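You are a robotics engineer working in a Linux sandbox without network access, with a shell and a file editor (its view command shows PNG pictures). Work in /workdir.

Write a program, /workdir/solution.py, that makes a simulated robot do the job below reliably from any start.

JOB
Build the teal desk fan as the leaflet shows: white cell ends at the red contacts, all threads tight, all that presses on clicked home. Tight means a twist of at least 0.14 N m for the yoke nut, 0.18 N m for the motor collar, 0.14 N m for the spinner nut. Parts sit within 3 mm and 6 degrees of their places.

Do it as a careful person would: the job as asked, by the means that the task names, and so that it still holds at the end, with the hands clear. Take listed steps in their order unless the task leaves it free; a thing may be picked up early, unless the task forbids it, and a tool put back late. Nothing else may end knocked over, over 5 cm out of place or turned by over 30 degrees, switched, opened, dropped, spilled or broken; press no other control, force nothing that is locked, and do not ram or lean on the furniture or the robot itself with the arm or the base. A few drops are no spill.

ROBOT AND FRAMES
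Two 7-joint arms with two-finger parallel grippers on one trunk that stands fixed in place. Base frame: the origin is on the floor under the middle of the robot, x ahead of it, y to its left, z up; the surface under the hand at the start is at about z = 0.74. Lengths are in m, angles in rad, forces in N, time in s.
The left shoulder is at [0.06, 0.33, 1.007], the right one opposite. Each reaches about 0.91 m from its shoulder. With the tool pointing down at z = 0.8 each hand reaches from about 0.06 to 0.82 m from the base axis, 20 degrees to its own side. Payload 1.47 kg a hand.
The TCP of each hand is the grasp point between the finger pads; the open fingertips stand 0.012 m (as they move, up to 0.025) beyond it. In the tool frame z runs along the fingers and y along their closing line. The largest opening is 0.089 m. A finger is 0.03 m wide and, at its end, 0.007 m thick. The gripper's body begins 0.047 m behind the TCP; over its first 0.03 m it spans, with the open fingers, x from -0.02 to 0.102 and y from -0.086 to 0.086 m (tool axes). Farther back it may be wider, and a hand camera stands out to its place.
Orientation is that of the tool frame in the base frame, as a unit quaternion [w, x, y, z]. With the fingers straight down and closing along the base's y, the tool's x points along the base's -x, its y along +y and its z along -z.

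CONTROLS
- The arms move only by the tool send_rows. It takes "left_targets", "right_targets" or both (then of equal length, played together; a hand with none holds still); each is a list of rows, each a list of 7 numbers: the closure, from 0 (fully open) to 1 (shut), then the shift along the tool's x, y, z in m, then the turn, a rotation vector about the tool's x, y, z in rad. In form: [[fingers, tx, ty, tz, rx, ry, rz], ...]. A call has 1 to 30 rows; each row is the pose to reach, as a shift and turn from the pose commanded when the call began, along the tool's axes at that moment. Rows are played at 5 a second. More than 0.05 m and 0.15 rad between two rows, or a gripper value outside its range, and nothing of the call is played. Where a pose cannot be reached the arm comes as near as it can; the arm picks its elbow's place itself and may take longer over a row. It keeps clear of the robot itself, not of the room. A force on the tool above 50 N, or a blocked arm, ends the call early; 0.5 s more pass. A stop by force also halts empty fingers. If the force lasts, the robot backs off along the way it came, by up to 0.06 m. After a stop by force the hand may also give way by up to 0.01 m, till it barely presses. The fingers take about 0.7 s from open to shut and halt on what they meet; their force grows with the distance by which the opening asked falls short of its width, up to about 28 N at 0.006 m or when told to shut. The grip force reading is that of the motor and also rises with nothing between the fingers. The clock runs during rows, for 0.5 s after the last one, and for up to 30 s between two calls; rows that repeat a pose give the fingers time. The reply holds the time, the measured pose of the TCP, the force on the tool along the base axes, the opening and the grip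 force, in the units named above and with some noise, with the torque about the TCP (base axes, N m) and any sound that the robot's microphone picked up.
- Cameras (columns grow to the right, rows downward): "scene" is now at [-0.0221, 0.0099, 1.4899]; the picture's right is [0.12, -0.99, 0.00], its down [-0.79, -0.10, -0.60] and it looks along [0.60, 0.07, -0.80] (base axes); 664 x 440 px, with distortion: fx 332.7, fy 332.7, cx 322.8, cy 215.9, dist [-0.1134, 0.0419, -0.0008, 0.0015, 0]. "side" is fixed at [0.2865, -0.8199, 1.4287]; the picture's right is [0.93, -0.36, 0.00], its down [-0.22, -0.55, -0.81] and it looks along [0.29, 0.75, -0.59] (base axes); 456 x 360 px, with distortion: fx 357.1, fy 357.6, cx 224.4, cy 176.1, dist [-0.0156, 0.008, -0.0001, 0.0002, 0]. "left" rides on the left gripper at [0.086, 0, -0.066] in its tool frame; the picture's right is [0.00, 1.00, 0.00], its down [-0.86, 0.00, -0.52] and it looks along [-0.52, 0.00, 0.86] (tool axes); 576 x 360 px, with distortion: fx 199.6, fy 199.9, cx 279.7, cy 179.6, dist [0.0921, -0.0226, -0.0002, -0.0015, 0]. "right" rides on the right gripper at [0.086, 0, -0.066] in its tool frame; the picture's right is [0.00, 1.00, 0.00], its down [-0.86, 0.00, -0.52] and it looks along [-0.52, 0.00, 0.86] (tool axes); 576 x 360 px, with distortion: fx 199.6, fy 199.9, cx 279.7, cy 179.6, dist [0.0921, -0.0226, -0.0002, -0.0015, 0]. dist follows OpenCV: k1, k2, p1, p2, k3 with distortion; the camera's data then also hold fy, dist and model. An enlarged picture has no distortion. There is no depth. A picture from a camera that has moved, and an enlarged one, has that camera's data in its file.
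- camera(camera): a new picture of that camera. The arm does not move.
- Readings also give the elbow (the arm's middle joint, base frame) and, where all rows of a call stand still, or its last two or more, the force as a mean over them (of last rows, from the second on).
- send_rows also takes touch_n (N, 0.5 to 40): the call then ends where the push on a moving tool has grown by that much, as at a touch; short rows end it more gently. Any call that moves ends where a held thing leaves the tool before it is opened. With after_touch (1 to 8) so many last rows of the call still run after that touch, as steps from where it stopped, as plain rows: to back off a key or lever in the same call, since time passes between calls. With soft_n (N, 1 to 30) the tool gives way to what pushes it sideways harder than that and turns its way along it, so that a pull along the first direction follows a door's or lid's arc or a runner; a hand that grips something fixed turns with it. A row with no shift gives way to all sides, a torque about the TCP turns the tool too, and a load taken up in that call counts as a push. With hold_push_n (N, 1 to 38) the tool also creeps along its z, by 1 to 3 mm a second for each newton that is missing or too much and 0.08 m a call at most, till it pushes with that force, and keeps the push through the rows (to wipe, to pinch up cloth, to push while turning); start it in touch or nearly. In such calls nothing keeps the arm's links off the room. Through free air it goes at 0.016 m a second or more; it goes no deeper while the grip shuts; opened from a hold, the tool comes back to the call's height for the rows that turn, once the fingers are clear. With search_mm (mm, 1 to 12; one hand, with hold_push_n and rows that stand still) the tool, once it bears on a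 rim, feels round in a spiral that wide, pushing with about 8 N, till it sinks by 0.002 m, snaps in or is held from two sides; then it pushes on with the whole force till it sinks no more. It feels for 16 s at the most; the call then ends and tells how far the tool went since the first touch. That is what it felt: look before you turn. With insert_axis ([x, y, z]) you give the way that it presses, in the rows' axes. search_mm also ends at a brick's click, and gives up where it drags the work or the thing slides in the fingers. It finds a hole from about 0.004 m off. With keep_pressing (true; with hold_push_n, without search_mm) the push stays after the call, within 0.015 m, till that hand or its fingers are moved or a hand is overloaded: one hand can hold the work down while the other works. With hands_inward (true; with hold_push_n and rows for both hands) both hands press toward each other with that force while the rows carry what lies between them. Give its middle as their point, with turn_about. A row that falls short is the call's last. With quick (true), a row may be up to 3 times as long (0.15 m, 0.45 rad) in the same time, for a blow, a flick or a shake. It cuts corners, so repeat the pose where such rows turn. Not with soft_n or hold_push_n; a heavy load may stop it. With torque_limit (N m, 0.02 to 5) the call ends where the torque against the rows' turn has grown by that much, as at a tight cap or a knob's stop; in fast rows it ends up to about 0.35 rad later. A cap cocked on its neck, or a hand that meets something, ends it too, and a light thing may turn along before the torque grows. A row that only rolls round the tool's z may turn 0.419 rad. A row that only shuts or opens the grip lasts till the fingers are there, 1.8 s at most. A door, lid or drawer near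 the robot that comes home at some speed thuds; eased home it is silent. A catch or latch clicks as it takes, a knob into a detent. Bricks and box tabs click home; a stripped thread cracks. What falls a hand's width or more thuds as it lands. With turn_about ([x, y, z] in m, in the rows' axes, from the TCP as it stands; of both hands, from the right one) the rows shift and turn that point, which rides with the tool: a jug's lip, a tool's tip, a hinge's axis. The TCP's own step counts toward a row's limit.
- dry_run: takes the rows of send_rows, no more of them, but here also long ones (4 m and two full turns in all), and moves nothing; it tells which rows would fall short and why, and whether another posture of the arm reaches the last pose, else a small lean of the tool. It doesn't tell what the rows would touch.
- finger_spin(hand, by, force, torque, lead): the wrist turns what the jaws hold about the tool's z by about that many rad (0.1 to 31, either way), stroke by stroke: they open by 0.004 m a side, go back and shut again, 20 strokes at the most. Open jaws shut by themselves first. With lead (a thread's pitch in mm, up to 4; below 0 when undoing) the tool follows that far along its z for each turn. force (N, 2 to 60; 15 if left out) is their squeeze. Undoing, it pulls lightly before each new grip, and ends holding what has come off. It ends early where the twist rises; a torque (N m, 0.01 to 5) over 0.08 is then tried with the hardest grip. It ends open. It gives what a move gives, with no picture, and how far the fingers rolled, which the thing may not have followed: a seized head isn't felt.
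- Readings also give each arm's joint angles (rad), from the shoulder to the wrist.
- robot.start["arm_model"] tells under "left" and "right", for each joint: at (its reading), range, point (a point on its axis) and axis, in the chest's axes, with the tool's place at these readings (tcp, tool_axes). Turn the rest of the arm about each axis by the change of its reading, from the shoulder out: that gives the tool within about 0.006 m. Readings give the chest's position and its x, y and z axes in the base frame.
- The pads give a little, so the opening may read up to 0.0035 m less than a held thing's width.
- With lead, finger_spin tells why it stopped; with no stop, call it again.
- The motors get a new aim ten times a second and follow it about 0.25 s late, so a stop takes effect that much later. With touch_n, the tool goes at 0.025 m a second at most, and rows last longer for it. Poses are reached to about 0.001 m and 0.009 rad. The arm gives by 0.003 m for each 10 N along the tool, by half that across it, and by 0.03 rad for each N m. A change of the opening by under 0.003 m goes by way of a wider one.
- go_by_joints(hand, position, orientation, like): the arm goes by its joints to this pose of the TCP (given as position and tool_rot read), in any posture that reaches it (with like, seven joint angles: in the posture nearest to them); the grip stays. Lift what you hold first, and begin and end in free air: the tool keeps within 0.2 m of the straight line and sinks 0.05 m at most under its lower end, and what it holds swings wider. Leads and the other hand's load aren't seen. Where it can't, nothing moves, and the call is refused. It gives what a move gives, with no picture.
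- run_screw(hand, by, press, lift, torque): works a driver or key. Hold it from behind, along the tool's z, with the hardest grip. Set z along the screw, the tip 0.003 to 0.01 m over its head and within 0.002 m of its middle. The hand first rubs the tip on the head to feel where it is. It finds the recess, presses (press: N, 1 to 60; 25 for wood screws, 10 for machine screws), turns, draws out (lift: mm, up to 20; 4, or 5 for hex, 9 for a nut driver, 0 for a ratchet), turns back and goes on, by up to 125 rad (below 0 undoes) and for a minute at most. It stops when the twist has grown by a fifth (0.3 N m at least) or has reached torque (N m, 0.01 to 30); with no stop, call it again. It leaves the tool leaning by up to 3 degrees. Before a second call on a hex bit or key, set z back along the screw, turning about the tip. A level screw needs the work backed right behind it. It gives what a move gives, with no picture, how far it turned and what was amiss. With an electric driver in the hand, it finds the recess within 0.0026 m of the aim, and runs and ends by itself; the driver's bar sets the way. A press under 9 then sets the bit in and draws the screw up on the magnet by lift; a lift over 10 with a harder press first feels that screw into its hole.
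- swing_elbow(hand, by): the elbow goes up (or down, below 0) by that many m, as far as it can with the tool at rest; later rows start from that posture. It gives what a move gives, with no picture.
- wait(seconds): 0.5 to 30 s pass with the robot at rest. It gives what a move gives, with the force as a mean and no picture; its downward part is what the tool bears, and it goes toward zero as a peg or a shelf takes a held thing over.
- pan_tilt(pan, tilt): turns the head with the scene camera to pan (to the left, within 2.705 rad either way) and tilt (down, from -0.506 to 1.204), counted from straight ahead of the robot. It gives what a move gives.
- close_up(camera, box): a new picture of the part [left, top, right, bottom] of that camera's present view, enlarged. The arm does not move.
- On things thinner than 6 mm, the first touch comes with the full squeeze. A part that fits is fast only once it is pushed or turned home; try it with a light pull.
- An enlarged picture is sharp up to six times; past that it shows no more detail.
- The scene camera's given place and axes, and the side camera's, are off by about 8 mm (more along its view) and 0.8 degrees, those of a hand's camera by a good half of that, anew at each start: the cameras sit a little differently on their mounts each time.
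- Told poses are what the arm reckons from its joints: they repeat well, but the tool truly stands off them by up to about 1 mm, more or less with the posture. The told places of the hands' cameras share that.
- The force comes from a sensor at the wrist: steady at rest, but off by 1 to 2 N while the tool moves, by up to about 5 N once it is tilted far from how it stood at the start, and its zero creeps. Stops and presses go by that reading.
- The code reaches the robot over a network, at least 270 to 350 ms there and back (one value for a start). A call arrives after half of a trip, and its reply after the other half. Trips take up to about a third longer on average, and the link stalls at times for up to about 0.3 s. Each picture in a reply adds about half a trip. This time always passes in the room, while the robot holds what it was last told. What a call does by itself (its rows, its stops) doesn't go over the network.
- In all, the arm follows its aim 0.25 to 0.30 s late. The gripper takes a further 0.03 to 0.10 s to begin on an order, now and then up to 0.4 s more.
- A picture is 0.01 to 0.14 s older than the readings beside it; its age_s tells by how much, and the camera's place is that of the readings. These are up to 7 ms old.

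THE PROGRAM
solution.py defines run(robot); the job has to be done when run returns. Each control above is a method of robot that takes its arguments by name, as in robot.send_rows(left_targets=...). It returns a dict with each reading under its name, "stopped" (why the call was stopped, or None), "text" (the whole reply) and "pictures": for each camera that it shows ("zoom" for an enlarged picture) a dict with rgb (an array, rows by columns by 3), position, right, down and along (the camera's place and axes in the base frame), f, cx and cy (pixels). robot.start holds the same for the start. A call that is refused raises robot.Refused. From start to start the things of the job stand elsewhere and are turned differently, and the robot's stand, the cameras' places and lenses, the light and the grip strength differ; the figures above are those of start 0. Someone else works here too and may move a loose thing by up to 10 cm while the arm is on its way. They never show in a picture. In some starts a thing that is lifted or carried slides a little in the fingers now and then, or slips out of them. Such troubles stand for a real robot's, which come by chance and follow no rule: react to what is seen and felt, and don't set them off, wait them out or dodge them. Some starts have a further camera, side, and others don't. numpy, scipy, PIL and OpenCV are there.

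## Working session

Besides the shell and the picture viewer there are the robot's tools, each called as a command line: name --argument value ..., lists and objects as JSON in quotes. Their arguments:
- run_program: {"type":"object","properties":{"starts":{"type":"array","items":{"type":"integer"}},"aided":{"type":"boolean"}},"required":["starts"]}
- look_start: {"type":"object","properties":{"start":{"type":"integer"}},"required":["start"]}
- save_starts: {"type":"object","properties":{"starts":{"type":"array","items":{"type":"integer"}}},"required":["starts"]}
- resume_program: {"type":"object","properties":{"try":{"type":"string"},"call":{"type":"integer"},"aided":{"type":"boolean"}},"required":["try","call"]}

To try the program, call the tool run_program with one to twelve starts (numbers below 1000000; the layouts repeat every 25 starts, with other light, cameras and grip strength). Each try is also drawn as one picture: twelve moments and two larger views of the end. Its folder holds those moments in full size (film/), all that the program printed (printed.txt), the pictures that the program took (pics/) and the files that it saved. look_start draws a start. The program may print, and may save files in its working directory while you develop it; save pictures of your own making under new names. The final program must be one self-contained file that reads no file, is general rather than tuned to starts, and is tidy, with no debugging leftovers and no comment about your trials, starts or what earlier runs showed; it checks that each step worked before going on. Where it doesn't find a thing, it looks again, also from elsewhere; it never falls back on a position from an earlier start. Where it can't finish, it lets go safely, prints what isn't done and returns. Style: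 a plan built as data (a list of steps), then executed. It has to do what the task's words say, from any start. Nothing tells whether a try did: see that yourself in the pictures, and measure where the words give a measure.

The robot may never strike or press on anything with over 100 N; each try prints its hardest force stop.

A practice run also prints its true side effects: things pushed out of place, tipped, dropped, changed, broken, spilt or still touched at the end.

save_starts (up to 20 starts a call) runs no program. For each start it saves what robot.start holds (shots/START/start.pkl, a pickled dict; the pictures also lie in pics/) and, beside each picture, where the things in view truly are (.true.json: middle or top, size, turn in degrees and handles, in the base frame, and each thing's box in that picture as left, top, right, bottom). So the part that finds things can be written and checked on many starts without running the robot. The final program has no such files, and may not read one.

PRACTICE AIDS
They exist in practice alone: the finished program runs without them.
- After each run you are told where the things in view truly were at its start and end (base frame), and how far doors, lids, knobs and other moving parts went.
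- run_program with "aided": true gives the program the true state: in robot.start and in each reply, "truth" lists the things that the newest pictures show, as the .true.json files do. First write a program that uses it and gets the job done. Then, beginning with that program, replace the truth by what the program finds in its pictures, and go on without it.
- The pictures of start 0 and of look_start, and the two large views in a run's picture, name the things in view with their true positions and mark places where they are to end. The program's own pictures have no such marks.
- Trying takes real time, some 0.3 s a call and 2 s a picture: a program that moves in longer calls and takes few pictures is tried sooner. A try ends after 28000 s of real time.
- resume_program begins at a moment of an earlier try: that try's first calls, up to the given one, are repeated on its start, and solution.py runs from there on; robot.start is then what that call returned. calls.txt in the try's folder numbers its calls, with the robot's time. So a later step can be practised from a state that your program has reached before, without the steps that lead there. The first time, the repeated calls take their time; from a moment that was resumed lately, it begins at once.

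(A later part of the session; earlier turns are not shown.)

View /workdir/v/a.png

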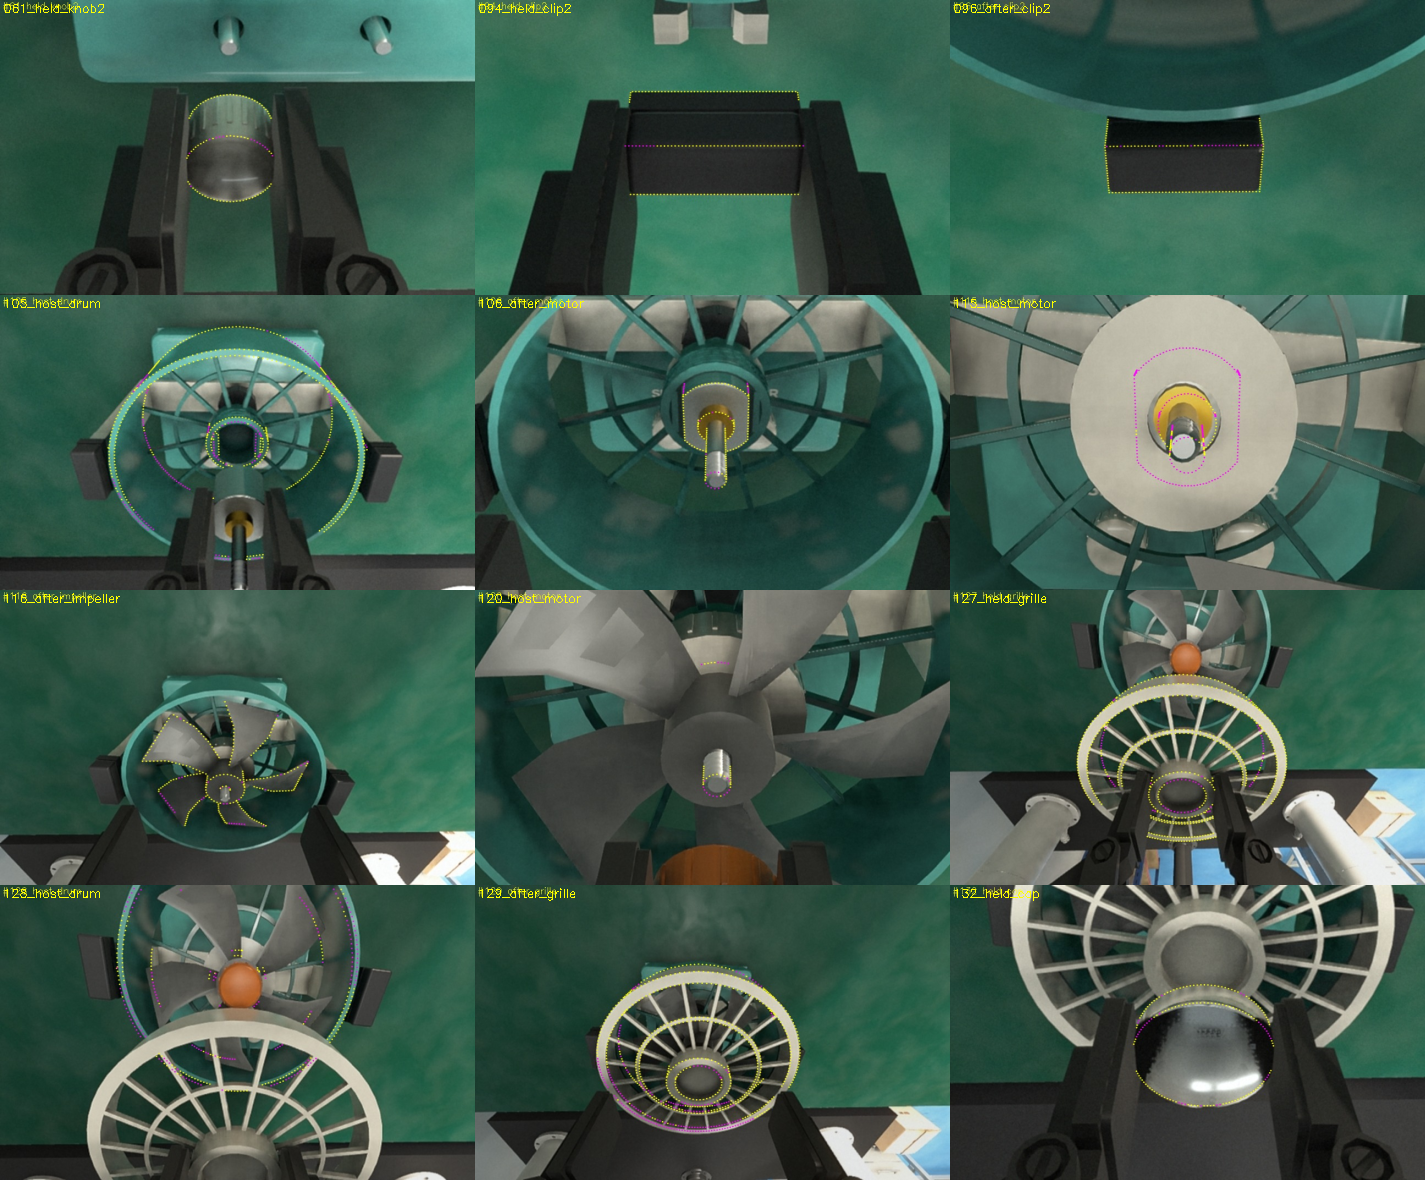

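```bash
cd /workdir; ls; ls src dev runs; wc -l src/*.py
```

```text
dev
pics
runs
shots
solution.py
src
start0
v
dev:
base.py
build.py
cal3.pkl
chroma.py
ck.py
hooks.py
kin.py
lay.py
leaf.py
lib.py
meas.py
mont.py
px.py
rect.py
rep.py
room.py
servo.py
show.py
sub.py
t.py
tab.py
tcal.py
tdet.py
tik.py

runs:
003_start3
004_start3
005_start3
006_start3
007_start0
007_start1
007_start10
007_start11
007_start12
007_start2
007_start4
007_start5
007_start6
007_start7
007_start8
007_start9
008_start0
008_start1
008_start3
008_start4
009_start0
009_start1
009_start3
009_start4
010_start0
010_start1
010_start3
010_start4

src:
arm.py
builder.py
detect.py
eyes.py
geom.py
grips.py
handler.py
parts.py
picture.py
shape.py
world.py
  193 src/arm.py
  229 src/builder.py
  210 src/detect.py
  166 src/eyes.py
   97 src/geom.py
   84 src/grips.py
  324 src/handler.py
  131 src/parts.py
  167 src/picture.py
  181 src/shape.py
  112 src/world.py
 1894 total
```

```bash
cd /workdir/src; cat geom.py shape.py parts.py
```

```text
"""Builds the teal desk fan of the leaflet with a two-armed robot."""
import copy
import functools
import itertools
import math
from dataclasses import dataclass, field

import cv2
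import numpy as np
from scipy.optimize import least_squares
from scipy.spatial import cKDTree
from scipy.spatial.transform import Rotation

MM = 0.001
TABLE_Z = 0.74
UP = np.array([0.0, 0.0, 1.0])


# --------------------------------------------------------------------------
# Poses (4 x 4 matrices)
# --------------------------------------------------------------------------

def pose(position=(0, 0, 0), rotvec=(0, 0, 0)):
    T = np.eye(4)
    T[:3, :3] = cv2.Rodrigues(np.array(rotvec, float))[0]
    T[:3, 3] = position
    return T


def flat(x=0.0, y=0.0, z=0.0, yaw=0.0):
    c, s = math.cos(yaw), math.sin(yaw)
    return np.array([[c, -s, 0, x], [s, c, 0, y], [0, 0, 1, z], [0, 0, 0, 1.0]])


def flat_mm(x=0.0, y=0.0, z=0.0, degrees=0.0):
    return flat(x * MM, y * MM, z * MM, math.radians(degrees))


def inv(T):
    out = np.eye(4)
    out[:3, :3] = T[:3, :3].T
    out[:3, 3] = -T[:3, :3].T @ T[:3, 3]
    return out


def apply(T, points):
    return np.asarray(points) @ T[:3, :3].T + T[:3, 3]


def rotvec(T):
    return Rotation.from_matrix(T[:3, :3]).as_rotvec()


def twist(T):
    return np.r_[T[:3, 3], rotvec(T)]


def nudge(six):
    return pose(six[:3], six[3:])


def yaw_of(T):
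    return math.atan2(T[1, 0], T[0, 0])


def tilt_of(T):
    return math.acos(min(1.0, max(-1.0, T[2, 2])))


def wrap(angle, period=2 * math.pi):
    return (angle + period / 2) % period - period / 2


def norm(v):
    return float(np.linalg.norm(v))


def shifted(T, shift):
    out = T.copy()
    out[:3, 3] += shift
    return out


def raised(T, height):
    return shifted(T, UP * height)


def ramp(x, zero, one):
    return np.clip((x - zero) / (one - zero), 0, 1)


def grid(centre, radius, step):
    """Places on a level square grid within a circle."""
    count = int(radius / step)
    xy = np.mgrid[-count:count + 1, -count:count + 1].reshape(2, -1).T * step
    xy = xy[np.linalg.norm(xy, axis=1) <= radius + 1e-9]
    return np.c_[xy, np.zeros(len(xy))] + centre


# --------------------------------------------------------------------------
# Shapes: outlines (mm) drawn up between two heights
# --------------------------------------------------------------------------

def oblong(width, depth, x=0.0, y=0.0, corner=0.0):
    signs = ((1, 1), (-1, 1), (-1, -1), (1, -1))
    if not corner:
        return np.array(signs) * [width / 2, depth / 2] + [x, y]
    arcs = []
    for k, sign in enumerate(signs):
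        angles = np.radians(90 * k + np.linspace(0, 90, 5))
        middle = np.array(sign) * [width / 2 - corner, depth / 2 - corner] + [x, y]
        arcs.append(middle + corner * np.c_[np.cos(angles), np.sin(angles)])
    return np.vstack(arcs)


def disc(diameter, x=0.0, y=0.0, flats=None):
    """A circle, or with flats one that is cut to that width along x."""
    if flats is None:
        angles = np.linspace(0, 2 * math.pi, 48 if diameter > 35 else 24, endpoint=False)
    else:
        start = math.acos(flats / diameter)
        half = np.linspace(start, math.pi - start, 10)
        angles = np.r_[half, half + math.pi]
    return diameter / 2 * np.c_[np.cos(angles), np.sin(angles)] + [x, y]


class Solid:
    """An outline, perhaps with holes, between two heights.

    top, side and foot say how far these edges can be trusted in a picture.
    Flanks that mirror their surroundings have no colour of their own.
    """

    def __init__(self, outline, low, high, colour=None, holes=(), top=1.0, side=1.0, foot=0.3,
                 mirror=False, frame=np.eye(4)):
        self.loops = [outline * MM] + [hole[::-1] * MM for hole in holes]
        self.low, self.high = low * MM, high * MM
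        self.colour, self.mirror = colour, mirror
        self.trust = (top, side, foot)
        self.frame = frame
        self.starts = np.vstack(self.loops)
        self.spans = np.vstack([np.roll(loop, -1, 0) - loop for loop in self.loops])
        self.lengths = np.linalg.norm(self.spans, axis=1)
        self.outward = self.spans[:, ::-1] * [1, -1] / self.lengths[:, None]
        counts = np.cumsum([0] + [len(loop) for loop in self.loops])
        self.before = np.concatenate([np.roll(np.arange(a, b), 1) for a, b in zip(counts, counts[1:])])
        self.corners = apply(frame, [(*xy, z) for xy in self.loops[0] for z in (self.low, self.high)])
        self.centred = np.ptp(np.linalg.norm(self.corners[:, :2], axis=1)) < 1e-6 and len(outline) > 20

    def around(self, spacing):
        """Evenly spaced places on the outline, and the stretch that each lies on."""
        ends = np.cumsum(self.lengths)
        count = max(4, int(ends[-1] / spacing))
        along = (np.arange(count) + 0.5) * ends[-1] / count
        k = np.searchsorted(ends, along)
        return self.starts[k] + self.spans[k] * (1 - (ends[k] - along) / self.lengths[k])[:, None], k

    def heights(self, spacing):
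        count = max(1, int((self.high - self.low) / spacing))
        return self.low + (np.arange(count) + 0.5) * (self.high - self.low) / count

    def inside(self, spacing):
        """Evenly spaced places within the outline."""
        low, high = self.starts.min(0), self.starts.max(0)
        counts = np.maximum(2, (high - low) // spacing).astype(int)
        xy = low + (np.mgrid[:counts[0], :counts[1]].reshape(2, -1).T + 0.5) * (high - low) / counts
        above = np.c_[xy, np.full(len(xy), self.high + MM)]
        return xy[self.hides(apply(self.frame, above), apply(self.frame, [1e-3, 2e-3, -1e3]))]

    def skin(self, spacing):
        """Points on the faces, with their normals and whether they lie on a flank."""
        (xy, k), inner = self.around(spacing), self.inside(spacing)
        rows = [np.c_[xy, np.full(len(k), z), self.outward[k], np.tile([0, 1], (len(k), 1))]
                for z in self.heights(spacing)]
        rows += [np.c_[inner, np.tile([z, 0, 0, way, 0], (len(inner), 1))]
                 for z, way in ((self.low, -1), (self.high, 1))]
        rows = np.vstack(rows)
        return apply(self.frame, rows[:, :3]), rows[:, 3:6] @ self.frame[:3, :3].T, rows[:, 6] > 0

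    def cloud(self, spacing):
        """Points that stand for the solid when clearances are worked out."""
        xy = np.vstack([self.around(spacing)[0], self.starts[self.lengths > spacing]])
        rims = [np.c_[xy, np.full(len(xy), z)] for z in (self.low, self.high)]
        return np.vstack([apply(self.frame, np.vstack(rims)), self.skin(2 * spacing)[0]])

    def edges(self, eye, spacing):
        """Points, directions, outward directions and trust of the edges that face the eye."""
        eye = apply(inv(self.frame), eye)
        facing = np.sum((eye[:2] - self.starts) * self.outward, 1) > 0
        xy, k = self.around(spacing)
        ways = np.c_[self.spans[k] / self.lengths[k, None], np.zeros(len(k))]
        rows = []
        for z, sign, trust in ((self.high, 1, self.trust[0]), (self.low, -1, self.trust[2])):
            seen = facing[k] | ((eye[2] - z) * sign > 0)
            rows.append(np.c_[xy, np.full(len(k), z), ways, self.outward[k], np.tile([sign, trust], (len(k), 1))][seen])
        sharp = np.sum(self.outward * self.outward[self.before], 1) < 0.8
        for j in np.flatnonzero((facing != facing[self.before]) | (sharp & facing)):
            out = self.outward[j] + self.outward[self.before[j]]
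            rows.append(np.array([[*self.starts[j], z, 0, 0, 1, *out, 0, self.trust[1]] for z in self.heights(spacing)]))
        rows = np.vstack(rows)
        rows = rows[rows[:, 9] > 0]
        turn = self.frame[:3, :3].T
        return apply(self.frame, rows[:, :3]), rows[:, 3:6] @ turn, rows[:, 6:9] @ turn, rows[:, 9]

    def hides(self, points, eye):
        """Whether this solid stands between each point and the eye."""
        back = inv(self.frame)
        points, eye = apply(back, points), apply(back, eye)
        rays = eye - points
        gap = self.starts[None] - points[:, None, :2]
        with np.errstate(divide="ignore", invalid="ignore"):
            cross = rays[:, :1] * self.spans[:, 1] - rays[:, 1:2] * self.spans[:, 0]
            t = (gap[..., 0] * self.spans[:, 1] - gap[..., 1] * self.spans[:, 0]) / cross
            s = (gap[..., 0] * rays[:, 1:2] - gap[..., 1] * rays[:, :1]) / cross
            meets = (s >= 0) & (s < 1)
            z = points[:, 2:] + t * rays[:, 2:]
            hidden = np.any(meets & (t > 0) & (t < 1) & (z > self.low) & (z < self.high), 1)
            for level in (self.low, self.high):
                at = (level - points[:, 2]) / rays[:, 2]
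                hidden |= (at > 0) & (at < 1) & (np.sum(meets & (t > at[:, None]), 1) % 2 == 1)
        return hidden


class Sheet(Solid):
    """A thin, nearly flat face with the given corners."""

    def __init__(self, corners, colour, trust):
        middle = corners.mean(0)
        frame = pose(middle * MM)
        frame[:3, :3] = Rotation.align_vectors([np.cross(corners, np.roll(corners, -1, 0)).sum(0)], [UP])[0].as_matrix()
        level = apply(inv(frame), corners * MM)
        super().__init__(level[:, :2] / MM, -0.1, 0, colour, top=trust, side=0, foot=0, frame=frame)
        self.rim = np.vstack([corners, corners[:1]]) * MM

    def edges(self, eye, spacing):
        xy, k = self.around(spacing)
        ways = np.diff(self.rim, axis=0)[k]
        points = self.rim[k] + ways * (np.linalg.norm(xy - self.starts[k], axis=1) / self.lengths[k])[:, None]
        out = np.c_[self.outward[k], np.zeros(len(k))] @ self.frame[:3, :3].T
        return points, ways / np.linalg.norm(ways, axis=1, keepdims=True), 10 * out, np.full(len(k), self.trust[0])


def hidden_by(solids, points, eye):
    hidden = np.zeros(len(points), bool)
    for solid in solids:
        if not hidden.all():
            hidden[~hidden] = solid.hides(points[~hidden], eye)
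    return hidden


def seen_edges(solids, eye, spacing):
    edges = [np.concatenate(x) for x in zip(*(solid.edges(eye, spacing) for solid in solids))]
    seen = ~hidden_by(solids, edges[0] + 0.15 * MM * edges[2], eye)
    return [x[seen] for x in edges]


class Shape:
    """A thing made of solids. It looks the same again after a turn by period (0: after any)."""

    def __init__(self, period, *solids):
        self.period = math.radians(period)
        self.solids = solids
        self.corners = np.vstack([solid.corners for solid in solids])
        self.middle = (self.corners.min(0) + self.corners.max(0)) / 2
        self.radius = float(np.linalg.norm(self.corners - self.middle, axis=1).max())

    def cloud(self):
        return np.vstack([solid.cloud(max(3 * MM, self.radius / 25)) for solid in self.solids])

    def key(self):
        """The same shape with only those edges trusted that tell how it is turned."""
        solids = [copy.copy(solid) for solid in self.solids]
        for solid in solids:
            if solid.centred:
                solid.trust, solid.colour = (0, 0, 0), None
        return Shape(math.degrees(self.period), *solids)


# --------------------------------------------------------------------------
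# The things on the bench (mm; the origin is the middle of the underside)
# --------------------------------------------------------------------------

BOTH = (-1, 1)
CELL_ROWS = (-4, 30)
ALONG_X = pose((0, 0, 9.2 * MM), (0, math.pi / 2, 0))
FAINT = dict(top=0.3, side=0.0, foot=0.0)
BLANK = dict(top=0.0, side=0.0, foot=0.0)

BASE = Shape(
    360,
    Solid(oblong(138, 128), 0, 4, "teal", top=0.5, side=0.5, foot=0.5),
    Solid(oblong(132, 122, corner=5), 4, 12.6, "teal", [oblong(127.7, 117.7, corner=3)], side=0, foot=0),
    *(Solid(oblong(52, 8, 0, y), 4, 7.6, "dark") for y in CELL_ROWS),
    *(Solid(oblong(3.4, 16, 34.95 * k, y), 4, 20.75, "red" if k > 0 else "dark") for y in CELL_ROWS for k in BOTH),
    *(Solid(oblong(5.8, 2.8, 22 * i, y + 11.1 * k), 4, 17.2, "dark") for y in CELL_ROWS for i in BOTH for k in BOTH),
    *(Solid(oblong(17, 69.7, 52 * k, 14), 4, 10.5, "teal", [oblong(13, 65, 52 * k, 14)], **FAINT) for k in BOTH),
    *(Solid(oblong(3.6, 28, 40 * k, -42), 4, 11.8, "teal", **FAINT) for k in BOTH))

WEIGHT = Shape(180, Solid(oblong(12, 64), 0, 20, "light", mirror=True, side=0.4, foot=0.2))

CELL = Shape(
    360,
    Solid(disc(18.4), -31.7, 24.7, "purple", top=0.5, foot=1.0, frame=ALONG_X),
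    Solid(disc(18.4), 24.7, 31.2, "light", foot=0.5, frame=ALONG_X),
    Solid(disc(8), 31.2, 33, frame=ALONG_X, **BLANK))

BOARD = Shape(
    180,
    Solid(oblong(76, 24), 0, 1.6, "lime", side=0, foot=0.1),
    Solid(oblong(13.5, 21.2), 1.6, 11.5, "dark", foot=0.5),
    *(Solid(oblong(12, 12, 22 * k), 1.6, 9.6, "light", mirror=True, side=0.2, foot=0.1) for k in BOTH),
    *(Solid(disc(5.7, 22 * k), 9.6, 36, "light", mirror=True, side=0.4) for k in BOTH))

SHELL = Shape(
    360,
    Solid(oblong(136, 126, corner=4.5), 0, 26.1, "teal", side=0.5),
    Solid(oblong(128, 118), 26.1, 27.25, **BLANK),
    *(Solid(disc(8.75, 22 * k, -42), 27.25, 27.3, "dark", top=3.0, side=0, foot=0) for k in BOTH),
    Solid(oblong(18, 18, 0, 14), 27.3, 31.5, "teal", top=0.7, side=0.5, foot=0.5),
    Solid(disc(8, 0, 14), 32.7, 48.3, "grey", top=0.3, side=1.5),
    Solid(disc(6, 0, 14), 48.3, 49.7, top=0.7, side=0, foot=0))

KNOB = Shape(0, Solid(disc(20), 0, 13.2, "light", side=0.4))

YOKE = Shape(
    180,
    Solid(oblong(144, 26), 0, 5.6, "light", [oblong(18.8, 18.8)], side=0.3),
    *(Solid(oblong(8, 26, 76 * k), 0, 94.3, "light", top=0.2) for k in BOTH),
    *(Solid(oblong(8, 7.67, 76 * k, 9.165 * i), 94.3, 109, "light", top=0.3, foot=0) for k in BOTH for i in BOTH),
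    *(Solid(oblong(8, 5.7, 76 * k, 10.15 * i), 109, 111, "light", side=0, foot=0) for k in BOTH for i in BOTH))

NUT = Shape(0, Solid(disc(30), 0, 16, "dark", [disc(8.65)], side=0.4))

DRUM = Shape(
    180,
    Solid(disc(130.4), 0, 51.8, "teal", [disc(125.1)], side=0.5),
    Solid(disc(38), 0, 19.9, "teal", [disc(32.1)], side=0.3, foot=0),
    *(Solid(oblong(3, 16, 12.8 * k), 3, 19.9, "teal", top=0.7, side=0, foot=0) for k in BOTH),
    *(Solid(oblong(6.5, 18.2, 68.25 * k), 25, 39, "teal", top=1.5, side=0.5) for k in BOTH),
    *(Solid(oblong(8.6, 9.9, 75.8 * k), 29.2, 38.7, "teal", top=3.0, side=1.5, foot=1.0) for k in BOTH))

CLIP = Shape(180, Solid(oblong(12.6, 30.7), 0, 13.3, "dark", side=0.6))

MOTOR = Shape(
    180,
    Solid(disc(27.6, flats=21.6), 0, 21.8, "light", mirror=True, side=0.3, foot=0.2),
    Solid(disc(11.9), 21.8, 27, "orange", side=0.7, foot=0.7),
    Solid(disc(6), 27, 54.3, "grey", top=0.4, side=0.6, mirror=True))

COLLAR = Shape(0, Solid(disc(46.3), 12, 15, "light", [disc(14.8)], side=0, foot=0),
               Solid(disc(46.3), 0, 12, "light", top=0, side=0.3))

BLADE = np.array([(10.6, -7.8, 0.2), (23.4, -14.1, 0.2), (37.7, -18.5, 0.2), (54.1, -17.6, 0.2),
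                  (54.3, 17.6, 11.3), (41.2, 7.8, 11.3), (27.7, 3.5, 11.0), (13.0, 1.7, 11.1)])
IMPELLER = Shape(
    72,
    Solid(disc(26), 0, 19, "grey", [disc(6.6)], side=0.3, foot=0),
    *(Sheet(apply(flat_mm(degrees=72 * k), BLADE), "grey", 0.4) for k in range(5)))

SPINNER = Shape(0, Solid(disc(22.4), 0, 10, "orange", top=0.4, side=0.4),
                Solid(disc(20.1), 10, 12.3, "orange", top=0.7, side=0, foot=0))

GRILLE = Shape(
    0,
    Solid(disc(136.7), 0, 21.9, "light", [disc(125.2)], side=0.5),
    Solid(disc(86.5), 19, 21.9, "light", [disc(82.1)], **FAINT),
    Solid(disc(42.2), 19, 31.8, "light", [disc(30.6)], side=0.2, foot=0))

CAP = Shape(0, Solid(disc(37.5), 5.6, 12.8, "light", mirror=True, side=0.3, foot=0.2),
            Solid(disc(29), 0, 5.6, **BLANK))

RACK_FLOOR = 6.2 * MM
RACK = Shape(
    180,
    Solid(oblong(71.5, 63.3), 0, 6.2, "dark", side=0.5, foot=0.5),
    *(Solid(oblong(6, 3, 26 * k, y), 6.2, 15, "dark", **FAINT) for k in BOTH for y in (-28, -6, 6, 28)))

LEAFLET = Shape(360, Solid(oblong(305, 510, 152.5), -3, 0, "light", side=0, foot=0,
                           frame=pose(rotvec=(0, -math.radians(55), 0))))

BENCH = Shape(180, Solid(oblong(845, 1222), -1, 0, "mat", side=0, foot=0))


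def lying(shape, x=0.0, y=0.0):
    """How a shape rests on a level surface when tipped about its x and y axes by so many degrees."""
    T = pose(rotvec=np.radians([x, y, 0]))
    T[:3, 3] = -np.r_[apply(T, shape.middle)[:2], apply(T, shape.corners)[:, 2].min()]
    return T


TOPPLED = {
    WEIGHT: [(0, 90)],
    BOARD: [(108, 0)],
    KNOB: [(90, 0), (180, 0)],
    YOKE: [(90, 0)],
    NUT: [(90, 0)],
    CLIP: [(0, 90), (180, 0)],
    MOTOR: [(0, 90), (90, 0), (0, 104), (108, 0)],
    COLLAR: [(180, 0)],
    SPINNER: [(90, 0), (180, 0)],
    CAP: [(180, 0)],
}


def rests(shape):
    """The ways in which a shape may come to rest, the upright one first."""
    return [np.eye(4)] + [lying(shape, *tip) for tip in TOPPLED.get(shape, ())]
```

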